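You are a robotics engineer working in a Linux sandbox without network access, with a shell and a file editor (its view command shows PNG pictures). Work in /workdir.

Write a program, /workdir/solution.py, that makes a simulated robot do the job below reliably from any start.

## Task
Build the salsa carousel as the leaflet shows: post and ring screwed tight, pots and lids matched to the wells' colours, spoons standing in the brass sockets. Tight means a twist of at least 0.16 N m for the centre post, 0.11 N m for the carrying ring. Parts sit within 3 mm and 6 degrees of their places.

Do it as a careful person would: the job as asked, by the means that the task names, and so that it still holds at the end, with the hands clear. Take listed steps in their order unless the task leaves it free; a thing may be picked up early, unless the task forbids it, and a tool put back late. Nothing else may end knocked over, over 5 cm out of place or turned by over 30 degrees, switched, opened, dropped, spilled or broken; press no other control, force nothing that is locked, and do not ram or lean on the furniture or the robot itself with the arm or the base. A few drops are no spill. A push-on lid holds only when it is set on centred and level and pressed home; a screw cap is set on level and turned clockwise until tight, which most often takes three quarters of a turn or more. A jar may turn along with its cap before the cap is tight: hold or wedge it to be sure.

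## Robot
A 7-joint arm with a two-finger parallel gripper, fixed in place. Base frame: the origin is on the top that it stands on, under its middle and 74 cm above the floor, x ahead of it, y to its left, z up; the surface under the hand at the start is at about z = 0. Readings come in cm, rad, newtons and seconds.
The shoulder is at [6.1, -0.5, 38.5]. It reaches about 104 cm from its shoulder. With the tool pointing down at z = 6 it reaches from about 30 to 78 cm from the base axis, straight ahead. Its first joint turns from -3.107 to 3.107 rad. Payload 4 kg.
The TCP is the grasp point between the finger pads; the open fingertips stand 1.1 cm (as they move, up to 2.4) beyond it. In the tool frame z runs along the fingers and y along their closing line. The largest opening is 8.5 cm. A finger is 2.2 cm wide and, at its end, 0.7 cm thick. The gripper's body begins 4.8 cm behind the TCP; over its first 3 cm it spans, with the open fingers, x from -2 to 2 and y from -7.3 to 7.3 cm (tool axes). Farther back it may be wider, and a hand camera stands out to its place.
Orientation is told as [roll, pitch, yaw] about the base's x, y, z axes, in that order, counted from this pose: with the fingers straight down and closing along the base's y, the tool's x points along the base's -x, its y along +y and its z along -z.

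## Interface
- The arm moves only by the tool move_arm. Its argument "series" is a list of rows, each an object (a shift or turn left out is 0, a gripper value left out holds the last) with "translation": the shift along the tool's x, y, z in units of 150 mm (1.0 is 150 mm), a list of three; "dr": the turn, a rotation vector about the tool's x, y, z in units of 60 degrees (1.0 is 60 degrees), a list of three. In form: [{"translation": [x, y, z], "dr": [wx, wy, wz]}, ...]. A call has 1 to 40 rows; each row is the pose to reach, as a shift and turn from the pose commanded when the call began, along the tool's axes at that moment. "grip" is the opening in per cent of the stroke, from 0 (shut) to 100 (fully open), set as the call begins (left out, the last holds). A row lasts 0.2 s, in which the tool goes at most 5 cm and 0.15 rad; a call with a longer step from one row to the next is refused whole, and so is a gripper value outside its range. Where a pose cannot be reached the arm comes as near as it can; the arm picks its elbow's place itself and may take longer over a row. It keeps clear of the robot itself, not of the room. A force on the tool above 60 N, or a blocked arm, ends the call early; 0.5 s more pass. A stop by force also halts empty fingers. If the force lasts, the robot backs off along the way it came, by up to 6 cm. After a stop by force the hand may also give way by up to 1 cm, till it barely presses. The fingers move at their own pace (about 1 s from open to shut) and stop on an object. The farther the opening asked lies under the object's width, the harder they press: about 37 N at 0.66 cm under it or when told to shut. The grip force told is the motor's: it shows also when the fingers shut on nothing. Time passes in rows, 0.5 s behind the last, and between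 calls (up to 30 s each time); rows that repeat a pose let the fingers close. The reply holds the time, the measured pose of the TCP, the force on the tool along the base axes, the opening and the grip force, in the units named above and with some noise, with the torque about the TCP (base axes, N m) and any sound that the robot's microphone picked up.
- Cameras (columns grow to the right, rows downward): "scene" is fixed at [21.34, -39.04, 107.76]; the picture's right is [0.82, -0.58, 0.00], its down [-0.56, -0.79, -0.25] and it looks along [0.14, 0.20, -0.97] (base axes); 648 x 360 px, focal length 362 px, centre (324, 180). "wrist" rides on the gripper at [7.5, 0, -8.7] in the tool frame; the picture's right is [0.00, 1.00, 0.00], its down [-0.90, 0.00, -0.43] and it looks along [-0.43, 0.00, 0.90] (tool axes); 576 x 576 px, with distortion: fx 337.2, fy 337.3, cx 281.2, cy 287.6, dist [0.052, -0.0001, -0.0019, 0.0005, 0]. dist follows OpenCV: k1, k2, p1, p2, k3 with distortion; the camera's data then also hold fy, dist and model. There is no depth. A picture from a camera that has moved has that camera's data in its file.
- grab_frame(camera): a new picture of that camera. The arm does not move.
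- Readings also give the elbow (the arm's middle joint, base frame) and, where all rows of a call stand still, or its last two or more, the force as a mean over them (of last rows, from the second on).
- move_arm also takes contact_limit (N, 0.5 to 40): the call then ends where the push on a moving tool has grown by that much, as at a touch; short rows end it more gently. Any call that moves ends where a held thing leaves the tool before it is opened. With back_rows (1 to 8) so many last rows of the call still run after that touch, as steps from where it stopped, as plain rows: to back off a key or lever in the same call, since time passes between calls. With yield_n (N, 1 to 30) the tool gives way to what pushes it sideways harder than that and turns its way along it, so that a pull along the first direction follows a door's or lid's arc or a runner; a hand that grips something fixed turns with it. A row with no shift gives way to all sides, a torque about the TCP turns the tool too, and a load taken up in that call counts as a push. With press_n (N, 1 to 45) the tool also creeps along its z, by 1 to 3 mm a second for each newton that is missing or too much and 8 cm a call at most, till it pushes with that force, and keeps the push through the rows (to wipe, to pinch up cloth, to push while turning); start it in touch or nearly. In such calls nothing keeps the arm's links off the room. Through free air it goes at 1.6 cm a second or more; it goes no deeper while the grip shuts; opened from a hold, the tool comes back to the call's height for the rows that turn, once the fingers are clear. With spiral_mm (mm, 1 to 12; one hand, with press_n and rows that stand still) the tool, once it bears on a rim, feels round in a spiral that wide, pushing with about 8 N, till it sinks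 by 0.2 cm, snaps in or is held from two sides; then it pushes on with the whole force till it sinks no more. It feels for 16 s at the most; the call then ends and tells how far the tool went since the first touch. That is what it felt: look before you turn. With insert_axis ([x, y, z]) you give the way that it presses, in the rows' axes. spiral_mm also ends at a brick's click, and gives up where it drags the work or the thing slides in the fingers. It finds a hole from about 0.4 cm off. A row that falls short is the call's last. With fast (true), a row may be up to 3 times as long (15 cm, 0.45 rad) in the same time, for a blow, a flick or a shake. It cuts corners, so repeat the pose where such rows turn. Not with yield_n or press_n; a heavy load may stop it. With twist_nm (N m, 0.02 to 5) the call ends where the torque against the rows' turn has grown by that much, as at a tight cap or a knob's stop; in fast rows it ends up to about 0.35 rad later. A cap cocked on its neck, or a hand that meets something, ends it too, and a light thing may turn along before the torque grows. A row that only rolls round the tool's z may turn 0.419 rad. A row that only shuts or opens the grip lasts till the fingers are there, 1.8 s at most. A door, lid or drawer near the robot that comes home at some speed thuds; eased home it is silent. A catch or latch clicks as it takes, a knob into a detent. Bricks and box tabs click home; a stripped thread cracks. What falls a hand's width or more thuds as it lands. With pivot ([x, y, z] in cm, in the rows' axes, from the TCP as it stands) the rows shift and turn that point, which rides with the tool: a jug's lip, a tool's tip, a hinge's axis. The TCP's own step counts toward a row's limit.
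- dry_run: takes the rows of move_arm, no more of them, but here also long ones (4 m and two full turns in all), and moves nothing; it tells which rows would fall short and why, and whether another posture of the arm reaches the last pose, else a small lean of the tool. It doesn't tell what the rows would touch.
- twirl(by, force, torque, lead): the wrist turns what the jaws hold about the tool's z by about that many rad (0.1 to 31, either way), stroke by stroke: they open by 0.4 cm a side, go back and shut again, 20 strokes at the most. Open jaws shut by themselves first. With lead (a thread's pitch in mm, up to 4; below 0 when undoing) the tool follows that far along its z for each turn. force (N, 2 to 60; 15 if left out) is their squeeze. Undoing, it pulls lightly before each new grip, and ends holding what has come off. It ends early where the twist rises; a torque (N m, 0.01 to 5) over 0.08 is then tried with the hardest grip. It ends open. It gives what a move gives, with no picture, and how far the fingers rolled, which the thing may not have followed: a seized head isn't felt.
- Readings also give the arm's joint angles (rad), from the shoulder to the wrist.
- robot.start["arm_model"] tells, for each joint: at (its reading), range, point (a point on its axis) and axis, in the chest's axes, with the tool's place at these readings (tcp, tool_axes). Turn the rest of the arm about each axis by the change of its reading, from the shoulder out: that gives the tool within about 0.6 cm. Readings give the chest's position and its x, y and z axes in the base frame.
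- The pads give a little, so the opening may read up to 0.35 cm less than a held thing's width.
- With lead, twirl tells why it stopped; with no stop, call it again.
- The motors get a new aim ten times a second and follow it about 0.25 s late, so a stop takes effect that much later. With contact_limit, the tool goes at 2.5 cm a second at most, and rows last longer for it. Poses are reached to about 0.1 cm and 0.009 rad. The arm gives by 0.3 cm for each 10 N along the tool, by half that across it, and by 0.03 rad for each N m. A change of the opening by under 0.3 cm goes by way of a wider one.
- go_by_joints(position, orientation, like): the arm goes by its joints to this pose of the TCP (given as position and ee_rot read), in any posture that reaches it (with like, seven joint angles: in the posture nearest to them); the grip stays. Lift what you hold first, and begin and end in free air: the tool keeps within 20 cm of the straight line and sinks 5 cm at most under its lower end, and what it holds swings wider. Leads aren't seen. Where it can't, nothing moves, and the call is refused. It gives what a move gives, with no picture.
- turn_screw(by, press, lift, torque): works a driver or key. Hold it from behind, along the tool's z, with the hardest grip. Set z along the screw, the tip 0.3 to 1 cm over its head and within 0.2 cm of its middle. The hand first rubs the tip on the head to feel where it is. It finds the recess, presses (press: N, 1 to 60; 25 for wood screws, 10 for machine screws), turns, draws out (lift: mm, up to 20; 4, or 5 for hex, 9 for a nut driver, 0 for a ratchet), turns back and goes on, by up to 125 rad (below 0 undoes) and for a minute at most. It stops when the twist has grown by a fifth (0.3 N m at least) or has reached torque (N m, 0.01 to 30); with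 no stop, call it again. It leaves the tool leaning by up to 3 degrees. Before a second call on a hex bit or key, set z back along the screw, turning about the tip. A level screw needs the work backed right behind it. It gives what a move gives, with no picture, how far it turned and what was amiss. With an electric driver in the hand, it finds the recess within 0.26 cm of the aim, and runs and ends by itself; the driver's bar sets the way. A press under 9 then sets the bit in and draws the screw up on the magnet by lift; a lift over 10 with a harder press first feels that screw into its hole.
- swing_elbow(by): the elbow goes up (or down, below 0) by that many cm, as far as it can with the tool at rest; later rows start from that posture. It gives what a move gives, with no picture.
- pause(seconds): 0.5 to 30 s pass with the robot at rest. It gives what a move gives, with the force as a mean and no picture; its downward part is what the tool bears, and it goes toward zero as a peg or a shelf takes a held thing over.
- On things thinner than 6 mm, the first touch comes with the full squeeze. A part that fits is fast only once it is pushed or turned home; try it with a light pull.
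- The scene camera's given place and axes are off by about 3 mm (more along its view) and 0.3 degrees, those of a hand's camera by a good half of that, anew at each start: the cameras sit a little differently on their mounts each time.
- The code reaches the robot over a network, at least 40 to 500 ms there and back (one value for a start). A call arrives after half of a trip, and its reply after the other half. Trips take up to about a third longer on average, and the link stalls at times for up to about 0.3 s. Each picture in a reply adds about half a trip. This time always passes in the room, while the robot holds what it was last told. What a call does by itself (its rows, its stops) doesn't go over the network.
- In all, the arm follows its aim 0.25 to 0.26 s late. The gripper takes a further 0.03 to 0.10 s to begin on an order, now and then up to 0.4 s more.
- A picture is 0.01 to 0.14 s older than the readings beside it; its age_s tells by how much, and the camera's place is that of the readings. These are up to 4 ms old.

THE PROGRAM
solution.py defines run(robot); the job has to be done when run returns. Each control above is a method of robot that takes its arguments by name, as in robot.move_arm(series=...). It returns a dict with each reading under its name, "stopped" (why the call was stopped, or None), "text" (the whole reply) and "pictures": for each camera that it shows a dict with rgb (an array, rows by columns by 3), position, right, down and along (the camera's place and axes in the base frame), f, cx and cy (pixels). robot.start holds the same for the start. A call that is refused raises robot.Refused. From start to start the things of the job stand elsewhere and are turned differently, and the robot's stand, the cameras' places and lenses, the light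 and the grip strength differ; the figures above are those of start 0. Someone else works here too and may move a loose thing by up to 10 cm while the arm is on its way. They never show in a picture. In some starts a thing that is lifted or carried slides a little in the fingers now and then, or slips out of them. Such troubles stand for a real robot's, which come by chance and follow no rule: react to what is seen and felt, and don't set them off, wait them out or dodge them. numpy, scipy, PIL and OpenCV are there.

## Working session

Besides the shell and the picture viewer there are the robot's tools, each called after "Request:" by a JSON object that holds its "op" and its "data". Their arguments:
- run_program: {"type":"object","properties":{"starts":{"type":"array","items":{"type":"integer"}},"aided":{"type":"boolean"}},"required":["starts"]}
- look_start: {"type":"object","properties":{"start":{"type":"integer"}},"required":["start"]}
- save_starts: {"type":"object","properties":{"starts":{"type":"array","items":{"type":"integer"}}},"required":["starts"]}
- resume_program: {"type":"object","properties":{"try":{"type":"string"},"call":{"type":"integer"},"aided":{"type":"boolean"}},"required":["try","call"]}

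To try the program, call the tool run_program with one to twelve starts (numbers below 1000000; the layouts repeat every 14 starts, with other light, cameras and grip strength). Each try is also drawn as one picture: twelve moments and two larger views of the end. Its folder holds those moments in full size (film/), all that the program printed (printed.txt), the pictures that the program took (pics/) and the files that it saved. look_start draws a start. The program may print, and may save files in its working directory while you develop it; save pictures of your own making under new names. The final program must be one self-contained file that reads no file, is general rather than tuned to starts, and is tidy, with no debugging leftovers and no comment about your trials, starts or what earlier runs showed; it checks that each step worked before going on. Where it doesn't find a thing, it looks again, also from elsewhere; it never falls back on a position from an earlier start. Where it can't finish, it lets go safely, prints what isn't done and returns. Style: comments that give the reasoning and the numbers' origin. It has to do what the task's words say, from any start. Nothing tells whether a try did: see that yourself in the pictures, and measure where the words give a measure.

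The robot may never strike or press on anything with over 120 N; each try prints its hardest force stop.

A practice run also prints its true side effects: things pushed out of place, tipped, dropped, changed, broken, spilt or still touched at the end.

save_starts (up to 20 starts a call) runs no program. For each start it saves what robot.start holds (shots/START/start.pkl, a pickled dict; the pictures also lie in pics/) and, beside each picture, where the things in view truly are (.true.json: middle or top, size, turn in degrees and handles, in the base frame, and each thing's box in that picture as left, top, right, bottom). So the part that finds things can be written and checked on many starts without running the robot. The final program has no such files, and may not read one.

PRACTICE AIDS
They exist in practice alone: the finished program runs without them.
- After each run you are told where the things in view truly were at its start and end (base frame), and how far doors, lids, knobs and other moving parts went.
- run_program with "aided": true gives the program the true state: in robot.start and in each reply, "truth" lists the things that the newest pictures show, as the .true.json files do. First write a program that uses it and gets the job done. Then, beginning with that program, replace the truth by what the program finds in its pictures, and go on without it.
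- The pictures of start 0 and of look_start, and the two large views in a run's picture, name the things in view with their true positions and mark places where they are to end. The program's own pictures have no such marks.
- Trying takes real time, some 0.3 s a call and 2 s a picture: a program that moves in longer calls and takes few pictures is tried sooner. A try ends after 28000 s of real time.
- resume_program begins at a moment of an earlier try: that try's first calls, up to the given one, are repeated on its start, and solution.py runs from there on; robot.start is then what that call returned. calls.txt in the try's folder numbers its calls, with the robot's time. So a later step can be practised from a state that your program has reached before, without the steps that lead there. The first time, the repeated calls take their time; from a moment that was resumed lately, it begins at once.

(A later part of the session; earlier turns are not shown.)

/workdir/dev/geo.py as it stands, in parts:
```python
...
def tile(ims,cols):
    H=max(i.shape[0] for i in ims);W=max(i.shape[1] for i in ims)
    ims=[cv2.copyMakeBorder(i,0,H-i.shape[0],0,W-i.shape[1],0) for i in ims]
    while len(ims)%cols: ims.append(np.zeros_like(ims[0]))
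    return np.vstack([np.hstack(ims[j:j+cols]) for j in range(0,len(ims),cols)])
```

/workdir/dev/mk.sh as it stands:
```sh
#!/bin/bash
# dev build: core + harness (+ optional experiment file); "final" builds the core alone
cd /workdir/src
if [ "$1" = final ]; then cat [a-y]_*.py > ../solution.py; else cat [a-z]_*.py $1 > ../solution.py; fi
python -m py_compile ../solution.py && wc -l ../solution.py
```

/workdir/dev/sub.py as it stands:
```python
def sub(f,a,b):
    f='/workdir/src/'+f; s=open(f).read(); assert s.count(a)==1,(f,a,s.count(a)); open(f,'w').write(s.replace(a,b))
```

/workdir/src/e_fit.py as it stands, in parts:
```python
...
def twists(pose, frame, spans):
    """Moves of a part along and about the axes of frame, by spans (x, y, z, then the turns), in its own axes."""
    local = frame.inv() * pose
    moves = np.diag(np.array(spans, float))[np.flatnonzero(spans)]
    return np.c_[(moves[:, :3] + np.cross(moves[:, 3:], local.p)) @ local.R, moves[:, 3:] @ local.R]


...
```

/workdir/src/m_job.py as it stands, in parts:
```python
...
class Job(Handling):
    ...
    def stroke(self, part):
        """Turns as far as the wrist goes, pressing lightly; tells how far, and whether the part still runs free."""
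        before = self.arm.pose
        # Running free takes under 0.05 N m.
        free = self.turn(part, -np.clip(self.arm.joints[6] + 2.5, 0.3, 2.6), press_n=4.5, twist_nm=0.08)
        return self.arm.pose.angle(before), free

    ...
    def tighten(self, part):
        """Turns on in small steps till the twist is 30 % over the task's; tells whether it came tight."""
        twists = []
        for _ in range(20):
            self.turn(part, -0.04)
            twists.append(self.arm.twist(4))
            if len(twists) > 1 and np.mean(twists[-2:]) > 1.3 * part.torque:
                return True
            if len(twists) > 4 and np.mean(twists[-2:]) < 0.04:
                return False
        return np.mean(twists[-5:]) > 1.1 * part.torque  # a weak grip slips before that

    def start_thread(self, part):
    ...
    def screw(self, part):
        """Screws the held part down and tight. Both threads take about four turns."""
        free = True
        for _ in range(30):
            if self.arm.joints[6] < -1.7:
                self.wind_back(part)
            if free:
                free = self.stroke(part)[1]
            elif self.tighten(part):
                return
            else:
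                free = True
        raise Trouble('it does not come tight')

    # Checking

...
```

Request:
{"op": "run_program", "data": {"starts": [1000,1001,1002,1003,1004,1005,1006,1007,1008,1009,1010,1011]}}

```text
start 1000: the program ran to its end; ended at 788 s after 505 calls; force stops 0; side effects: none; picture: runs/034_start1000/film.png
truly, at the start (base frame, cm): carousel foot middle [30.5, 23.5, 3.9], turned 3.0 degrees; bearing ring middle [19.6, 37.5, 0.5], turned 112.0 degrees; turntable middle [3.0, 28.2, 1.9], turned 0.0 degrees; salsa pot middle [55.2, 14.0, 2.6], turned 65.0 degrees; pot lid middle [68.4, 31.5, 1.7], turned 88.0 degrees; salsa spoon middle [48.3, 38.0, 6.0], turned 10.0 degrees; salsa pot middle [65.5, 20.5, 2.6], turned 74.0 degrees; pot lid middle [45.8, 22.1, 1.7], turned 93.0 degrees; salsa spoon middle [54.2, 39.0, 6.0], turned 10.0 degrees; salsa pot middle [33.5, 9.4, 2.6], turned 105.0 degrees; pot lid middle [55.4, 27.5, 1.7], turned 90.0 degrees; salsa spoon middle [60.2, 40.1, 6.0], turned 10.0 degrees; centre post middle [18.2, 26.9, 4.8], turned 85.0 degrees; carrying ring middle [39.3, 36.2, 2.7], turned -27.0 degrees; salsa carousel leaflet middle [39.7, 55.3, 13.3], turned -1.0 degrees; spoon block middle [54.2, 39.0, 1.5], turned 10.0 degrees
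truly, at the end (base frame, cm): turntable middle [30.5, 23.6, 4.7], turned -46.0 degrees; salsa pot middle [24.5, 25.3, 6.3], turned -145.0 degrees; pot lid middle [24.6, 25.3, 9.9], turned -18.0 degrees; salsa spoon middle [28.6, 30.8, 9.6], turned -165.0 degrees; salsa pot middle [32.0, 17.7, 6.2], turned -16.0 degrees; pot lid middle [32.0, 17.6, 9.9], turned -12.0 degrees; salsa spoon middle [25.2, 18.4, 9.6], turned -45.0 degrees; salsa pot middle [35.0, 27.9, 6.2], turned 44.0 degrees; pot lid middle [35.0, 28.0, 9.9], turned 104.0 degrees; salsa spoon middle [37.6, 21.6, 9.6], turned 75.0 degrees; centre post middle [30.5, 23.6, 11.3], turned -177.0 degrees; carrying ring middle [30.5, 23.6, 17.7], turned -21.0 degrees; salsa carousel leaflet middle [39.7, 55.3, 13.3], turned -1.0 degrees; spoon block middle [54.2, 39.1, 1.5], turned 10.0 degrees
The carousel is built.

start 1001: the program ran to its end; ended at 772 s after 505 calls; force stops 0; side effects: none; picture: runs/034_start1001/film.png
truly, at the start (base frame, cm): carousel foot middle [28.5, 25.0, 3.9], turned -5.0 degrees; bearing ring middle [21.6, 39.8, 0.5], turned 94.0 degrees; turntable middle [2.9, 31.4, 1.9], turned 20.0 degrees; salsa pot middle [52.6, 13.3, 2.6], turned 86.0 degrees; pot lid middle [67.1, 34.4, 1.7], turned 100.0 degrees; salsa spoon middle [45.7, 40.4, 6.0], turned 2.0 degrees; salsa pot middle [63.3, 17.9, 2.6], turned 121.0 degrees; pot lid middle [45.4, 29.6, 1.7], turned 85.0 degrees; salsa spoon middle [51.7, 40.6, 6.0], turned 2.0 degrees; salsa pot middle [44.4, 14.7, 2.6], turned 105.0 degrees; pot lid middle [57.8, 32.3, 1.7], turned 89.0 degrees; salsa spoon middle [57.7, 40.9, 6.0], turned 2.0 degrees; centre post middle [29.3, 41.4, 4.8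], turned 98.0 degrees; carrying ring middle [38.9, 39.7, 2.7], turned -2.0 degrees; salsa carousel leaflet middle [37.2, 55.3, 13.3], turned 0.0 degrees
truly, at the end (base frame, cm): turntable middle [28.5, 25.0, 4.7], turned -17.0 degrees; salsa pot middle [22.5, 23.5, 6.2], turned -126.0 degrees; pot lid middle [22.5, 23.6, 9.9], turned -5.0 degrees; salsa spoon middle [23.4, 30.3, 9.6], turned -136.0 degrees; salsa pot middle [32.7, 20.5, 6.2], turned 59.0 degrees; pot lid middle [32.7, 20.6, 9.9], turned 24.0 degrees; salsa spoon middle [26.5, 17.9, 9.6], turned -15.0 degrees; salsa pot middle [30.2, 30.9, 6.2], turned 163.0 degrees; pot lid middle [30.2, 30.9, 9.9], turned 133.0 degrees; salsa spoon middle [35.6, 26.7, 9.6], turned 103.0 degrees; centre post middle [28.5, 25.0, 11.3], turned -132.0 degrees; carrying ring middle [28.5, 25.0, 17.7], turned -25.0 degrees; salsa carousel leaflet middle [37.2, 55.3, 13.3], turned 0.0 degrees; spoon block middle [51.7, 40.7, 1.5], turned 2.0 degrees
The carousel is built.

start 1002: the program ran to its end; ended at 914 s after 495 calls; force stops 0; side effects: none; picture: runs/034_start1002/film.png
truly, at the start (base frame, cm): carousel foot middle [29.4, 23.8, 3.9], turned 3.0 degrees; bearing ring middle [19.0, 38.6, 0.5], turned 103.0 degrees; turntable middle [2.3, 32.0, 1.9], turned 5.0 degrees; salsa pot middle [54.3, 14.5, 2.6], turned 107.0 degrees; pot lid middle [64.0, 37.8, 1.7], turned 103.0 degrees; salsa spoon middle [40.9, 36.9, 6.0], turned 6.0 degrees; salsa pot middle [64.0, 17.8, 2.6], turned 103.0 degrees; pot lid middle [45.9, 27.0, 1.7], turned 99.0 degrees; salsa spoon middle [46.9, 37.6, 6.0], turned 6.0 degrees; salsa pot middle [41.9, 8.7, 2.6], turned 110.0 degrees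; pot lid middle [58.9, 27.8, 1.7], turned 104.0 degrees; salsa spoon middle [52.9, 38.2, 6.0], turned 6.0 degrees; centre post middle [27.8, 41.8, 4.8], turned 92.0 degrees; carrying ring middle [33.2, 37.6, 2.7], turned -2.0 degrees; salsa carousel leaflet middle [29.5, 55.8, 13.3], turned 1.0 degrees; spoon block middle [46.9, 37.6, 1.5], turned 6.0 degrees
truly, at the end (base frame, cm): turntable middle [29.5, 23.8, 4.7], turned -44.0 degrees; salsa pot middle [23.6, 25.4, 6.2], turned -103.0 degrees; pot lid middle [23.6, 25.4, 9.9], turned -16.0 degrees; salsa spoon middle [27.4, 31.0, 9.6], turned -164.0 degrees; salsa pot middle [31.1, 18.0, 6.2], turned 14.0 degrees; pot lid middle [31.2, 17.9, 9.9], turned -6.0 degrees; salsa spoon middle [24.3, 18.6, 9.6], turned -44.0 degrees; salsa pot middle [33.8, 28.2, 6.2], turned 156.0 degrees; pot lid middle [33.8, 28.3, 9.9], turned 119.0 degrees; salsa spoon middle [36.7, 22.0, 9.6], turned 75.0 degrees; centre post middle [29.4, 23.8, 11.3], turned -139.0 degrees; carrying ring middle [29.4, 23.8, 17.7], turned -22.0 degrees; spoon block middle [46.9, 37.6, 1.5], turned 6.0 degrees; salsa carousel leaflet middle [29.5, 55.8, 13.3], turned 1.0 degrees
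The carousel is built.

start 1003: the program ran to its end; ended at 1066 s after 616 calls; force stops 0; side effects: none; picture: runs/034_start1003/film.png
truly, at the start (base frame, cm): carousel foot middle [29.5, 24.7, 3.9], turned -6.0 degrees; bearing ring middle [21.5, 38.8, 0.5], turned 99.0 degrees; turntable middle [4.9, 33.0, 1.9], turned 5.0 degrees; salsa pot middle [53.1, 21.4, 2.6], turned 82.0 degrees; pot lid middle [66.9, 27.9, 1.7], turned 62.0 degrees; salsa spoon middle [50.8, 39.0, 6.0], turned 6.0 degrees; salsa pot middle [62.8, 11.6, 2.6], turned 123.0 degrees; pot lid middle [44.8, 22.3, 1.7], turned 99.0 degrees; salsa spoon middle [56.8, 39.6, 6.0], turned 6.0 degrees; salsa pot middle [34.2, 8.5, 2.6], turned 79.0 degrees; pot lid middle [49.1, 31.0, 1.7], turned 84.0 degrees; salsa spoon middle [62.7, 40.3, 6.0], turned 6.0 degrees; centre post middle [33.5, 42.9, 4.8], turned 99.0 degrees; carrying ring middle [42.1, 39.1, 2.7], turned -35.0 degrees; spoon block middle [56.8, 39.6, 1.5], turned 6.0 degrees
truly, at the end (base frame, cm): turntable middle [29.6, 24.7, 4.7], turned -45.0 degrees; salsa pot middle [23.6, 26.4, 6.2], turned -120.0 degrees; pot lid middle [23.6, 26.3, 9.9], turned 120.0 degrees; salsa spoon middle [27.7, 31.9, 9.6], turned -165.0 degrees; salsa pot middle [31.2, 18.7, 6.2], turned 27.0 degrees; pot lid middle [31.2, 18.7, 9.9], turned -3.0 degrees; salsa spoon middle [24.3, 19.5, 9.6], turned -45.0 degrees; salsa pot middle [33.9, 29.1, 6.2], turned 124.0 degrees; pot lid middle [34.0, 29.0, 9.9], turned 176.0 degrees; salsa spoon middle [36.7, 22.7, 9.6], turned 75.0 degrees; centre post middle [29.6, 24.7, 11.3], turned -116.0 degrees; carrying ring middle [29.6, 24.7, 17.7], turned -25.0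 degrees; salsa carousel leaflet middle [32.5, 56.1, 13.3], turned -1.0 degrees; spoon block middle [56.8, 39.5, 1.5], turned 7.0 degrees
turntable: it slipped out of the fingers
red pot: it slipped out of the fingers
The carousel is built.

start 1004: the program ran to its end; ended at 816 s after 499 calls; force stops 0; side effects: none; picture: runs/034_start1004/film.png
truly, at the start (base frame, cm): carousel foot middle [32.0, 27.4, 3.9], turned -3.0 degrees; bearing ring middle [20.3, 41.6, 0.5], turned 90.0 degrees; turntable middle [2.6, 31.2, 1.9], turned -18.0 degrees; salsa pot middle [46.7, 8.5, 2.6], turned 100.0 degrees; pot lid middle [68.0, 33.4, 1.7], turned 123.0 degrees; salsa spoon middle [47.5, 40.2, 6.0], turned 9.0 degrees; salsa pot middle [58.5, 18.1, 2.6], turned 82.0 degrees; pot lid middle [45.3, 31.8, 1.7], turned 84.0 degrees; salsa spoon middle [53.5, 41.2, 6.0], turned 9.0 degrees; salsa pot middle [49.6, 20.8, 2.6], turned 74.0 degrees; pot lid middle [54.5, 32.2, 1.7], turned 91.0 degrees; salsa spoon middle [59.4, 42.2, 6.0], turned 9.0 degrees; centre post middle [18.4, 34.0, 4.8], turned 77.0 degrees; carrying ring middle [39.3, 39.9, 2.7], turned -5.0 degrees
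truly, at the end (base frame, cm): turntable middle [32.1, 27.4, 4.7], turned -44.0 degrees; salsa pot middle [26.1, 28.9, 6.2], turned -108.0 degrees; pot lid middle [26.2, 28.9, 9.9], turned 34.0 degrees; salsa spoon middle [30.1, 34.5, 9.6], turned -164.0 degrees; salsa pot middle [33.7, 21.4, 6.2], turned -7.0 degrees; pot lid middle [33.7, 21.5, 9.9], turned 25.0 degrees; salsa spoon middle [26.8, 22.1, 9.6], turned -44.0 degrees; salsa pot middle [36.4, 31.8, 6.2], turned 90.0 degrees; pot lid middle [36.3, 31.8, 9.9], turned 122.0 degrees; salsa spoon middle [39.2, 25.5, 9.6], turned 75.0 degrees; centre post middle [32.0, 27.4, 11.3], turned 158.0 degrees; carrying ring middle [32.0, 27.4, 17.7], turned -24.0 degrees; salsa carousel leaflet middle [31.0, 55.7, 13.3], turned 1.0 degrees; spoon block middle [53.4, 41.1, 1.5], turned 10.0 degrees
red lid: the red lid is not where it was
The carousel is built.

start 1005: the program ran to its end; ended at 843 s after 512 calls; force stops 0; side effects: none; picture: runs/034_start1005/film.png
truly, at the start (base frame, cm): carousel foot middle [29.2, 25.2, 3.9], turned 20.0 degrees; bearing ring middle [20.0, 41.5, 0.5], turned 90.0 degrees; turntable middle [4.1, 33.2, 1.9], turned 6.0 degrees; salsa pot middle [54.9, 15.5, 2.6], turned 70.0 degrees; pot lid middle [68.4, 31.4, 1.7], turned 87.0 degrees; salsa spoon middle [52.8, 38.8, 6.0], turned 9.0 degrees; salsa pot middle [63.6, 17.0, 2.6], turned 95.0 degrees; pot lid middle [45.7, 29.4, 1.7], turned 89.0 degrees; salsa spoon middle [58.7, 39.8, 6.0], turned 9.0 degrees; salsa pot middle [45.2, 19.5, 2.6], turned 92.0 degrees; pot lid middle [58.4, 31.4, 1.7], turned 103.0 degrees; salsa spoon middle [64.7, 40.8, 6.0], turned 9.0 degrees; centre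 post middle [29.9, 40.2, 4.8], turned 56.0 degrees; carrying ring middle [43.7, 37.8, 2.7], turned 15.0 degrees; salsa carousel leaflet middle [29.0, 55.6, 13.3], turned -1.0 degrees; spoon block middle [58.7, 39.8, 1.5], turned 9.0 degrees
truly, at the end (base frame, cm): turntable middle [29.2, 25.3, 4.7], turned -45.0 degrees; salsa pot middle [23.3, 26.8, 6.2], turned -140.0 degrees; pot lid middle [23.2, 26.9, 9.9], turned -17.0 degrees; salsa spoon middle [27.4, 32.5, 9.6], turned -165.0 degrees; salsa pot middle [30.8, 19.3, 6.2], turned 4.0 degrees; pot lid middle [30.8, 19.4, 9.9], turned -2.0 degrees; salsa spoon middle [24.1, 20.0, 9.6], turned -45.0 degrees; salsa pot middle [33.6, 29.6, 6.2], turned 121.0 degrees; pot lid middle [33.5, 29.6, 9.9], turned 178.0 degrees; salsa spoon middle [36.4, 23.3, 9.6], turned 75.0 degrees; centre post middle [29.2, 25.2, 11.3], turned 152.0 degrees; carrying ring middle [29.2, 25.2, 17.7], turned -25.0 degrees; salsa carousel leaflet middle [29.0, 55.6, 13.3], turned -1.0 degrees
The carousel is built.

start 1006: the program ran to its end; ended at 1022 s after 536 calls; force stops 0; side effects: none; picture: runs/034_start1006/film.png
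truly, at the start (base frame, cm): carousel foot middle [29.7, 26.2, 3.9], turned -25.0 degrees; bearing ring middle [20.7, 41.8, 0.5], turned 90.0 degrees; turntable middle [5.8, 32.2, 1.9], turned 0.0 degrees; salsa pot middle [53.0, 16.0, 2.6], turned 77.0 degrees; pot lid middle [63.1, 21.2, 1.7], turned 93.0 degrees; salsa spoon middle [49.9, 37.9, 6.0], turned 0.0 degrees; salsa pot middle [63.3, 8.4, 2.6], turned 108.0 degrees; pot lid middle [45.3, 31.1, 1.7], turned 88.0 degrees; salsa spoon middle [55.9, 37.9, 6.0], turned 0.0 degrees; salsa pot middle [35.1, 7.4, 2.6], turned 107.0 degrees; pot lid middle [53.4, 29.0, 1.7], turned 84.0 degrees; salsa spoon middle [61.9, 38.0, 6.0], turned 0.0 degrees; centre post middle [27.5, 40.8, 4.8], turned 88.0 degrees; carrying ring middle [35.5, 40.1, 2.7], turned -3.0 degrees
truly, at the end (base frame, cm): turntable middle [29.8, 26.2, 4.7], turned -32.0 degrees; salsa pot middle [23.6, 26.5, 6.2], turned -135.0 degrees; pot lid middle [23.6, 26.4, 9.9], turned -134.0 degrees; salsa spoon middle [26.3, 32.8, 9.6], turned -152.0 degrees; salsa pot middle [32.8, 20.8, 6.2], turned 17.0 degrees; pot lid middle [32.7, 20.8, 9.9], turned 85.0 degrees; salsa spoon middle [25.8, 20.0, 9.6], turned -32.0 degrees; salsa pot middle [33.1, 31.5, 6.2], turned 165.0 degrees; pot lid middle [33.0, 31.4, 9.9], turned 107.0 degrees; salsa spoon middle [37.1, 26.1, 9.6], turned 89.0 degrees; centre post middle [29.7, 26.2, 11.3], turned -157.0 degrees; carrying ring middle [29.7, 26.2, 17.7], turned 156.0 degrees; salsa carousel leaflet middle [30.9, 56.2, 13.3], turned 1.0 degrees; spoon block middle [55.9, 38.0, 1.5], turned 0.0 degrees
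yellow pot: it slipped out of the fingers
The carousel is built.

start 1007: the program ran to its end; ended at 797 s after 524 calls; force stops 0; side effects: none; picture: runs/034_start1007/film.png
truly, at the start (base frame, cm): carousel foot middle [27.9, 27.9, 3.9], turned -5.0 degrees; bearing ring middle [21.0, 41.9, 0.5], turned 93.0 degrees; turntable middle [3.1, 29.3, 1.9], turned -6.0 degrees; salsa pot middle [46.6, 11.3, 2.6], turned 102.0 degrees; pot lid middle [68.1, 30.6, 1.7], turned 109.0 degrees; salsa spoon middle [48.7, 36.2, 6.0], turned 13.0 degrees; salsa pot middle [62.7, 20.6, 2.6], turned 125.0 degrees; pot lid middle [41.7, 26.0, 1.7], turned 91.0 degrees; salsa spoon middle [54.5, 37.6, 6.0], turned 13.0 degrees; salsa pot middle [37.7, 9.5, 2.6], turned 70.0 degrees; pot lid middle [52.4, 21.9, 1.7], turned 123.0 degrees; salsa spoon middle [60.4, 38.9, 6.0], turned 13.0 degrees; centre post middle [28.3, 42.0, 4.8], turned 89.0 degrees; carrying ring middle [33.8, 42.8, 2.7], turned -11.0 degrees; spoon block middle [54.5, 37.6, 1.5], turned 13.0 degrees; salsa carousel leaflet middle [24.5, 56.6, 13.3], turned 0.0 degrees
truly, at the end (base frame, cm): turntable middle [27.8, 27.9, 4.7], turned -46.0 degrees; salsa pot middle [21.8, 29.5, 6.2], turned -108.0 degrees; pot lid middle [21.8, 29.5, 9.9], turned -12.0 degrees; salsa spoon middle [26.1, 35.1, 9.6], turned -165.0 degrees; salsa pot middle [29.4, 21.9, 6.2], turned 48.0 degrees; pot lid middle [29.3, 21.9, 9.9], turned 14.0 degrees; salsa spoon middle [22.5, 22.7, 9.6], turned -45.0 degrees; salsa pot middle [32.3, 32.1, 6.2], turned 123.0 degrees; pot lid middle [32.2, 32.1, 9.9], turned 137.0 degrees; salsa spoon middle [34.9, 25.8, 9.6], turned 75.0 degrees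; centre post middle [27.9, 27.9, 11.3], turned 171.0 degrees; carrying ring middle [27.9, 27.9, 17.7], turned 173.0 degrees; salsa carousel leaflet middle [24.5, 56.6, 13.3], turned 0.0 degrees; spoon block middle [54.5, 37.6, 1.5], turned 13.0 degrees
yellow pot: the yellow pot is not where it was
The carousel is built.

start 1008: the program ran to its end; ended at 873 s after 472 calls; force stops 0; side effects: none; picture: runs/034_start1008/film.png
truly, at the start (base frame, cm): carousel foot middle [36.0, -5.9, 3.9], turned -35.0 degrees; bearing ring middle [42.1, 13.6, 0.5], turned 63.0 degrees; turntable middle [24.0, 18.0, 1.9], turned -42.0 degrees; salsa pot middle [39.2, -31.3, 2.6], turned 49.0 degrees; pot lid middle [56.7, -33.5, 1.7], turned 63.0 degrees; salsa spoon middle [61.5, -8.2, 6.0], turned -19.0 degrees; salsa pot middle [49.7, -40.5, 2.6], turned 15.0 degrees; pot lid middle [51.9, -12.6, 1.7], turned 27.0 degrees; salsa spoon middle [67.1, -10.2, 6.0], turned -19.0 degrees; salsa pot middle [46.3, -21.2, 2.6], turned 41.0 degrees; pot lid middle [59.9, -18.5, 1.7], turned 50.0 degrees; salsa spoon middle [72.8, -12.1, 6.0], turned -19.0 degrees; centre post middle [45.9, 6.9, 4.8], turned 49.0 degrees; carrying ring middle [52.4, 1.5, 2.7], turned -74.0 degrees; spoon block middle [67.1, -10.2, 1.5], turned -19.0 degrees; salsa carousel leaflet middle [55.4, 22.5, 13.3], turned -45.0 degrees
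truly, at the end (base frame, cm): turntable middle [36.1, -5.9, 4.7], turned -93.0 degrees; salsa pot middle [33.2, -0.4, 6.2], turned -178.0 degrees; pot lid middle [33.2, -0.3, 9.9], turned -164.0 degrees; salsa spoon middle [39.4, -12.4, 9.6], turned 27.0 degrees; salsa pot middle [32.7, -11.1, 6.2], turned -33.0 degrees; pot lid middle [32.7, -11.0, 9.9], turned -50.0 degrees; salsa spoon middle [28.8, -5.5, 9.6], turned -93.0 degrees; salsa pot middle [42.2, -6.2, 6.2], turned 53.0 degrees; pot lid middle [42.2, -6.2, 9.9], turned 62.0 degrees; salsa spoon middle [40.1, 0.3, 9.6], turned 148.0 degrees; centre post middle [36.1, -5.9, 11.3], turned 133.0 degrees; carrying ring middle [36.1, -5.9, 17.7], turned 97.0 degrees; salsa carousel leaflet middle [55.4, 22.5, 13.3], turned -45.0 degrees; spoon block middle [67.2, -10.2, 1.5], turned -19.0 degrees
The carousel is built.

start 1009: the program ran to its end; ended at 844 s after 501 calls; force stops 0; side effects: none; picture: runs/034_start1009/film.png
truly, at the start (base frame, cm): carousel foot middle [29.5, 24.9, 3.9], turned -1.0 degrees; bearing ring middle [20.2, 39.5, 0.5], turned 80.0 degrees; turntable middle [4.2, 32.6, 1.9], turned 6.0 degrees; salsa pot middle [55.6, 18.6, 2.6], turned 74.0 degrees; pot lid middle [64.8, 29.2, 1.7], turned 92.0 degrees; salsa spoon middle [45.1, 36.8, 6.0], turned 3.0 degrees; salsa pot middle [66.1, 16.0, 2.6], turned 88.0 degrees; pot lid middle [44.6, 29.1, 1.7], turned 98.0 degrees; salsa spoon middle [51.1, 37.1, 6.0], turned 3.0 degrees; salsa pot middle [44.6, 19.0, 2.6], turned 53.0 degrees; pot lid middle [56.3, 28.4, 1.7], turned 80.0 degrees; salsa spoon middle [57.0, 37.5, 6.0], turned 3.0 degrees; centre post middle [30.1, 41.4, 4.8],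 turned 66.0 degrees; carrying ring middle [38.1, 42.4, 2.7], turned 5.0 degrees
truly, at the end (base frame, cm): turntable middle [29.6, 24.9, 4.7], turned -30.0 degrees; salsa pot middle [23.4, 25.0, 6.2], turned -151.0 degrees; pot lid middle [23.4, 24.9, 9.9], turned -73.0 degrees; salsa spoon middle [26.0, 31.3, 9.6], turned -149.0 degrees; salsa pot middle [32.7, 19.6, 6.2], turned -17.0 degrees; pot lid middle [32.6, 19.5, 9.9], turned 83.0 degrees; salsa spoon middle [25.9, 18.5, 9.6], turned -30.0 degrees; salsa pot middle [32.7, 30.2, 6.2], turned 83.0 degrees; pot lid middle [32.7, 30.3, 9.9], turned 116.0 degrees; salsa spoon middle [36.9, 24.9, 9.6], turned 89.0 degrees; centre post middle [29.6, 24.9, 11.3], turned 175.0 degrees; carrying ring middle [29.6, 24.9, 17.7], turned -23.0 degrees; salsa carousel leaflet middle [32.5, 55.6, 13.3], turned 2.0 degrees; spoon block middle [51.1, 37.1, 1.5], turned 3.0 degrees
yellow lid: the yellow lid is not where it was
The carousel is built.

start 1010: the program ran to its end; ended at 974 s after 528 calls; force stops 0; side effects: none; picture: runs/034_start1010/film.png
truly, at the start (base frame, cm): carousel foot middle [31.6, 23.9, 3.9], turned -6.0 degrees; bearing ring middle [19.7, 40.9, 0.5], turned 88.0 degrees; turntable middle [4.3, 30.2, 1.9], turned -8.0 degrees; salsa pot middle [49.9, 9.3, 2.6], turned 93.0 degrees; pot lid middle [68.7, 28.6, 1.7], turned 118.0 degrees; salsa spoon middle [47.7, 37.8, 6.0], turned 8.0 degrees; salsa pot middle [61.5, 10.4, 2.6], turned 69.0 degrees; pot lid middle [45.9, 28.0, 1.7], turned 93.0 degrees; salsa spoon middle [53.6, 38.6, 6.0], turned 8.0 degrees; salsa pot middle [35.1, 7.3, 2.6], turned 117.0 degrees; pot lid middle [46.3, 19.3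, 1.7], turned 81.0 degrees; salsa spoon middle [59.6, 39.5, 6.0], turned 8.0 degrees; centre post middle [28.6, 39.4, 4.8], turned 117.0 degrees; carrying ring middle [40.9, 39.9, 2.7], turned 1.0 degrees; spoon block middle [53.6, 38.6, 1.5], turned 8.0 degrees; salsa carousel leaflet middle [34.6, 55.5, 13.3], turned 1.0 degrees
truly, at the end (base frame, cm): turntable middle [31.6, 23.9, 4.7], turned -45.0 degrees; salsa pot middle [25.6, 25.5, 6.2], turned -117.0 degrees; pot lid middle [25.7, 25.4, 9.9], turned 149.0 degrees; salsa spoon middle [29.6, 31.0, 9.6], turned -165.0 degrees; salsa pot middle [33.2, 17.9, 6.2], turned -21.0 degrees; pot lid middle [33.1, 17.9, 9.9], turned 23.0 degrees; salsa spoon middle [26.3, 18.7, 9.6], turned -44.0 degrees; salsa pot middle [35.9, 28.2, 6.2], turned 147.0 degrees; pot lid middle [35.8, 28.2, 9.9], turned 96.0 degrees; salsa spoon middle [38.8, 21.9, 9.6], turned 75.0 degrees; centre post middle [31.6, 23.9, 11.3], turned -144.0 degrees; carrying ring middle [31.6, 23.9, 17.7], turned -23.0 degrees; salsa carousel leaflet middle [34.6, 55.5, 13.3], turned 1.0 degrees; spoon block middle [53.6, 38.6, 1.5], turned 8.0 degrees
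green lid: the green lid is not where it was
The carousel is built.

start 1011: the program ran to its end; ended at 981 s after 584 calls; force stops 0; side effects: none; picture: runs/034_start1011/film.png
truly, at the start (base frame, cm): carousel foot middle [29.0, 24.2, 3.9], turned 4.0 degrees; bearing ring middle [19.2, 38.4, 0.5], turned 101.0 degrees; turntable middle [4.2, 31.5, 1.9], turned -6.0 degrees; salsa pot middle [54.2, 16.3, 2.6], turned 125.0 degrees; pot lid middle [63.9, 23.4, 1.7], turned 65.0 degrees; salsa spoon middle [47.1, 38.9, 6.0], turned -4.0 degrees; salsa pot middle [64.5, 13.6, 2.6], turned 109.0 degrees; pot lid middle [46.1, 29.5, 1.7], turned 81.0 degrees; salsa spoon middle [53.1, 38.5, 6.0], turned -4.0 degrees; salsa pot middle [42.3, 18.4, 2.6], turned 95.0 degrees; pot lid middle [54.5, 29.5, 1.7], turned 90.0 degrees; salsa spoon middle [59.0, 38.1, 6.0], turned -4.0 degrees; centre post middle [30.1, 39.4, 4.8], turned 77.0 degrees; carrying ring middle [39.4, 39.1, 2.7], turned 25.0 degrees; salsa carousel leaflet middle [32.6, 55.0, 13.3], turned 0.0 degrees; spoon block middle [53.1, 38.5, 1.5], turned -4.0 degrees
truly, at the end (base frame, cm): turntable middle [28.9, 24.3, 4.7], turned -30.0 degrees; salsa pot middle [22.7, 24.3, 6.2], turned -104.0 degrees; pot lid middle [22.7, 24.2, 9.9], turned -145.0 degrees; salsa spoon middle [25.3, 30.7, 9.6], turned -150.0 degrees; salsa pot middle [32.0, 18.9, 6.2], turned 34.0 degrees; pot lid middle [32.0, 19.0, 9.9], turned 6.0 degrees; salsa spoon middle [25.3, 17.9, 9.6], turned -30.0 degrees; salsa pot middle [32.1, 29.7, 6.2], turned 140.0 degrees; pot lid middle [32.1, 29.7, 9.9], turned 135.0 degrees; salsa spoon middle [36.3, 24.3, 9.6], turned 90.0 degrees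; centre post middle [29.0, 24.2, 11.3], turned 82.0 degrees; carrying ring middle [29.0, 24.2, 17.7], turned 158.0 degrees; salsa carousel leaflet middle [32.6, 55.0, 13.3], turned 0.0 degrees; spoon block middle [53.1, 38.5, 1.5], turned -3.0 degrees
turntable: the turntable is not where it was
centre post: it slipped out of the fingers
centre post: it has slid in the fingers
The carousel is built.
```

```bash
cd /workdir; cp solution.py dev/solution_034.py; rm -rf dev/src_v7; cp -r src dev/src_v7; ls runs/034_start1003 runs/034_start1003/film; ls runs/034_start1003/pics | tail -5; cat > dev/ends.py <<'E'
import sys,glob,cv2,numpy as np,os
sys.path.insert(0,'/workdir/dev')
from geo import tile
ims=[]
for d in sorted(glob.glob('/workdir/runs/'+sys.argv[1]+'*')):
    f=sorted(glob.glob(d+'/pics/*wrist.png'),key=lambda s:int(os.path.basename(s).split('_')[0]))[-2]
    im=cv2.imread(f)[::-1,::-1][170:520,120:470].copy(); cv2.putText(im,d.split('start')[1],(4,20),0,0.7,(255,0,0),2); ims.append(im)
cv2.imwrite('/tmp/a.png',tile(ims,4))
E
python dev/ends.py 034_
```

```text
runs/034_start1003:
calls.txt
film
film.png
pics
printed.txt
solution.py

runs/034_start1003/film:
00_0s.png
01_27s.png
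02_87s.png
03_120s.png
04_202s.png
05_253s.png
06_352s.png
07_436s.png
08_600s.png
09_745s.png
10_970s.png
11_1066s.png
660_wrist.png
662_wrist.json
662_wrist.png
664_wrist.json
664_wrist.png
```

View /tmp/a.png

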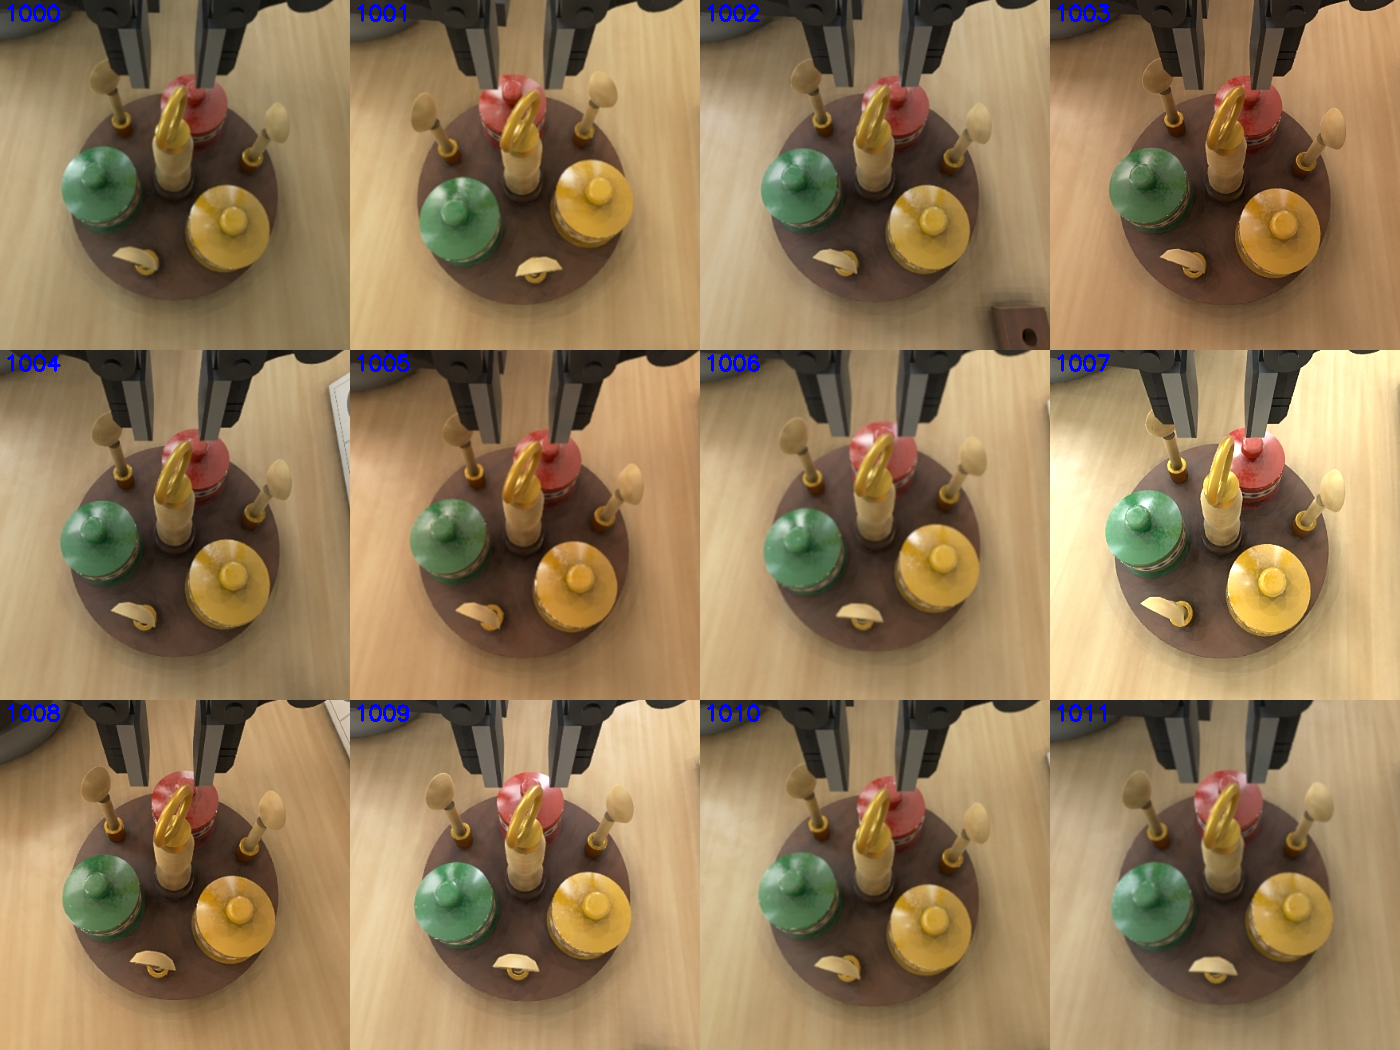

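View /workdir/runs/034_start1003/film.png

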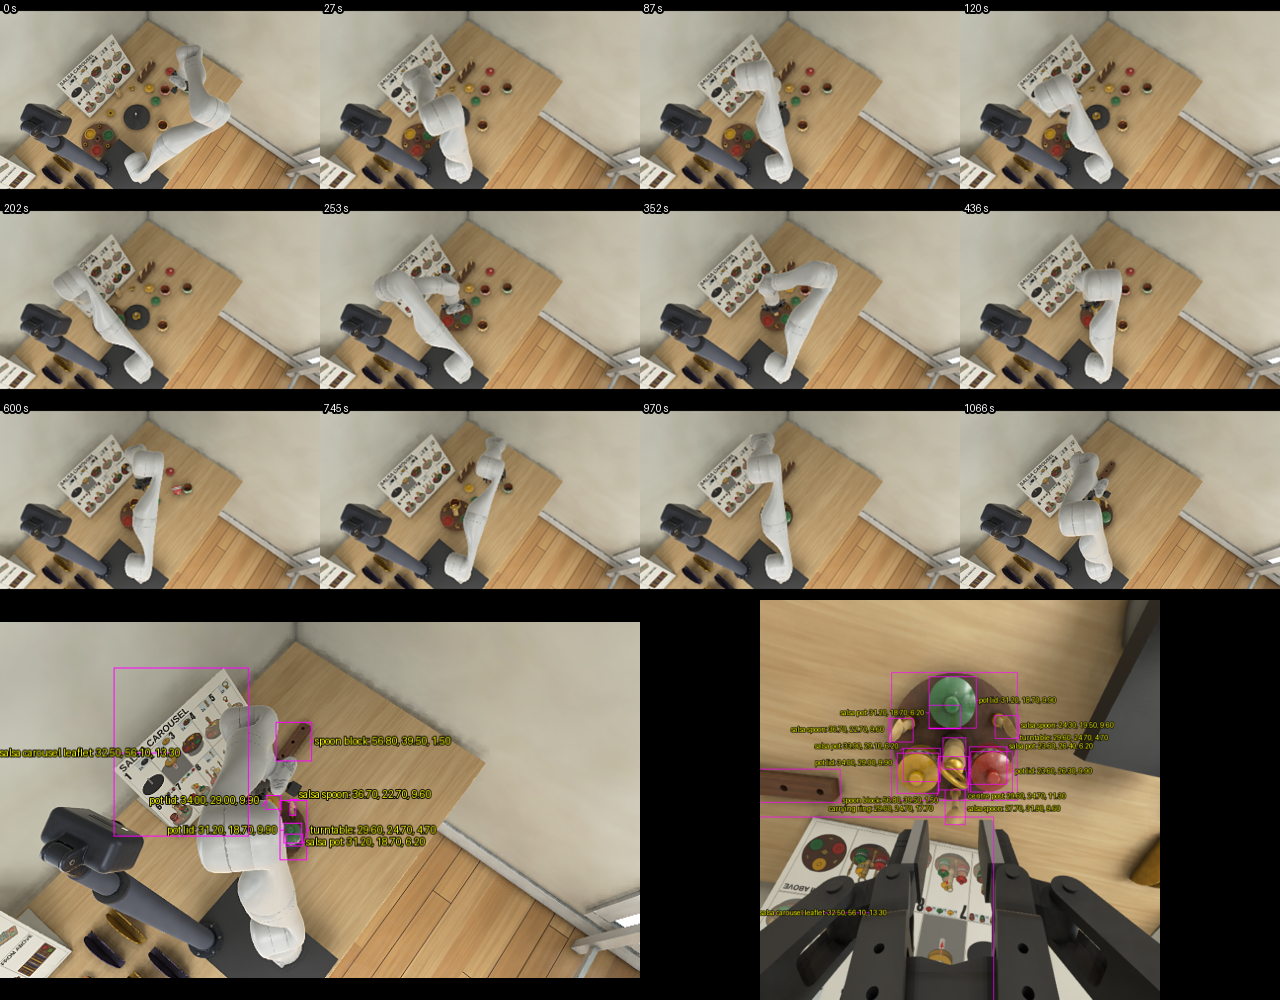

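```bash
cd /workdir; python - <<'E'
import sys; sys.path.insert(0,'/workdir/dev')
from sub import sub
sub('m_job.py','''is 30 % over the task's; tells whether it came tight."""''','''is 30 % over the task's; tells the twist that it came to."""''')
sub('m_job.py','''            if len(twists) > 1 and np.mean(twists[-2:]) > 1.3 * part.torque:
                return True
            if len(twists) > 4 and np.mean(twists[-2:]) < 0.04:
                return False
        return np.mean(twists[-5:]) > 1.1 * part.torque  # a weak grip slips before that
''','''            twist = np.mean(twists[-2:])
            if len(twists) > 1 and twist > 1.3 * part.torque or len(twists) > 4 and twist < 0.04:
                return twist
        return np.mean(twists[-5:])  # a weak grip slips before that
''')
sub('m_job.py','''                free = self.stroke(part)[1]
            elif self.tighten(part):
                return
            else:
                free = True
''','''                free = self.stroke(part)[1]
                continue
            twist = self.tighten(part)
            if twist > 1.1 * part.torque:
                print('%s: tight at %.2f N m' % (part.name, twist))
                return
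            free = True
''')
E
dev/mk.sh; cat dev/stats.py | head -40
```

```text
2042 ../solution.py
import sys,re,glob,numpy as np,collections
runs=[r for a in sys.argv[1:] for r in sorted(glob.glob(f'/workdir/runs/{a}*'))]
sup=collections.defaultdict(list); mis=collections.defaultdict(list); held=collections.defaultdict(list); conf=collections.defaultdict(list)
for r in runs:
    L=open(r+'/log.txt').read().split('\n'); out=[]; tq=[]; sec=''
    for i,l in enumerate(L):
        if l and l[0]!=' ' and not l.startswith('PRINT'): sec=l
        if l.startswith('PRINT') and 'calls' not in l and 'is built' not in l: out.append(f'{i+1}:{l[6:]}')
        if l.startswith('TIGHTEN'):
            T=[]
            for m in L[i+1:]:
                if not m.startswith('  c'): break
                T.append(float(re.search(r' T (\S+)',m).group(1)))
            tq.append('%.2f(%d)'%(np.mean(T[-4:]),len(T)//4))
        m=re.match(r'  seated (.*?) (True|False) .*?(\S+)/(\d+) (?:\(\d+ fits\) )?misfit (\S+)',l)
        if m:
            k=re.sub(r'yellow |red |green | \d','',m[1]); sup[k].append(float(m[3])); mis[k].append(float(m[5]))
            if m[2]=='False': out.append(f'{i+1}:unseated {m[1]} {m[3]} {m[5]}')
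        m=re.match(r'  measure_held (.*?) (True|False) (\S+)/(\d+)',l)
        if m:
            held[re.sub(r'yellow |red |green | \d','',m[1])].append(float(m[3]))
            if m[2]=='True': out.append(f'{i+1}:slid {m[1]}')
        m=re.match(r'  confirm (.*?)  (\S+)/(\d+)',l)
        if m: conf[re.sub(r'yellow |red |green | \d','',m[1])].append(float(m[2]))
        if 'BIG' in l: out.append(f'{i+1}:BIG')
        if 'spiral_mm' in l: out.append(f'{i+1}:spiral {sec}')
        if 'go_by' in l or 'out of reach' in l: out.append(f'{i+1}:reach')
    print(r.split('/')[-1],tq,' | '.join(out))
for k in sup: print('%-14s seated sup min %.2f p10 %.2f  misfit max %.2f p90 %.2f | held min %.2f p10 %.2f | conf min %.2f p10 %.2f'%(k,min(sup[k]),np.percentile(sup[k],10),max(mis[k]),np.percentile(mis[k],90),min(held[k]),np.percentile(held[k],10),min(conf[k]),np.percentile(conf[k],10)))
```

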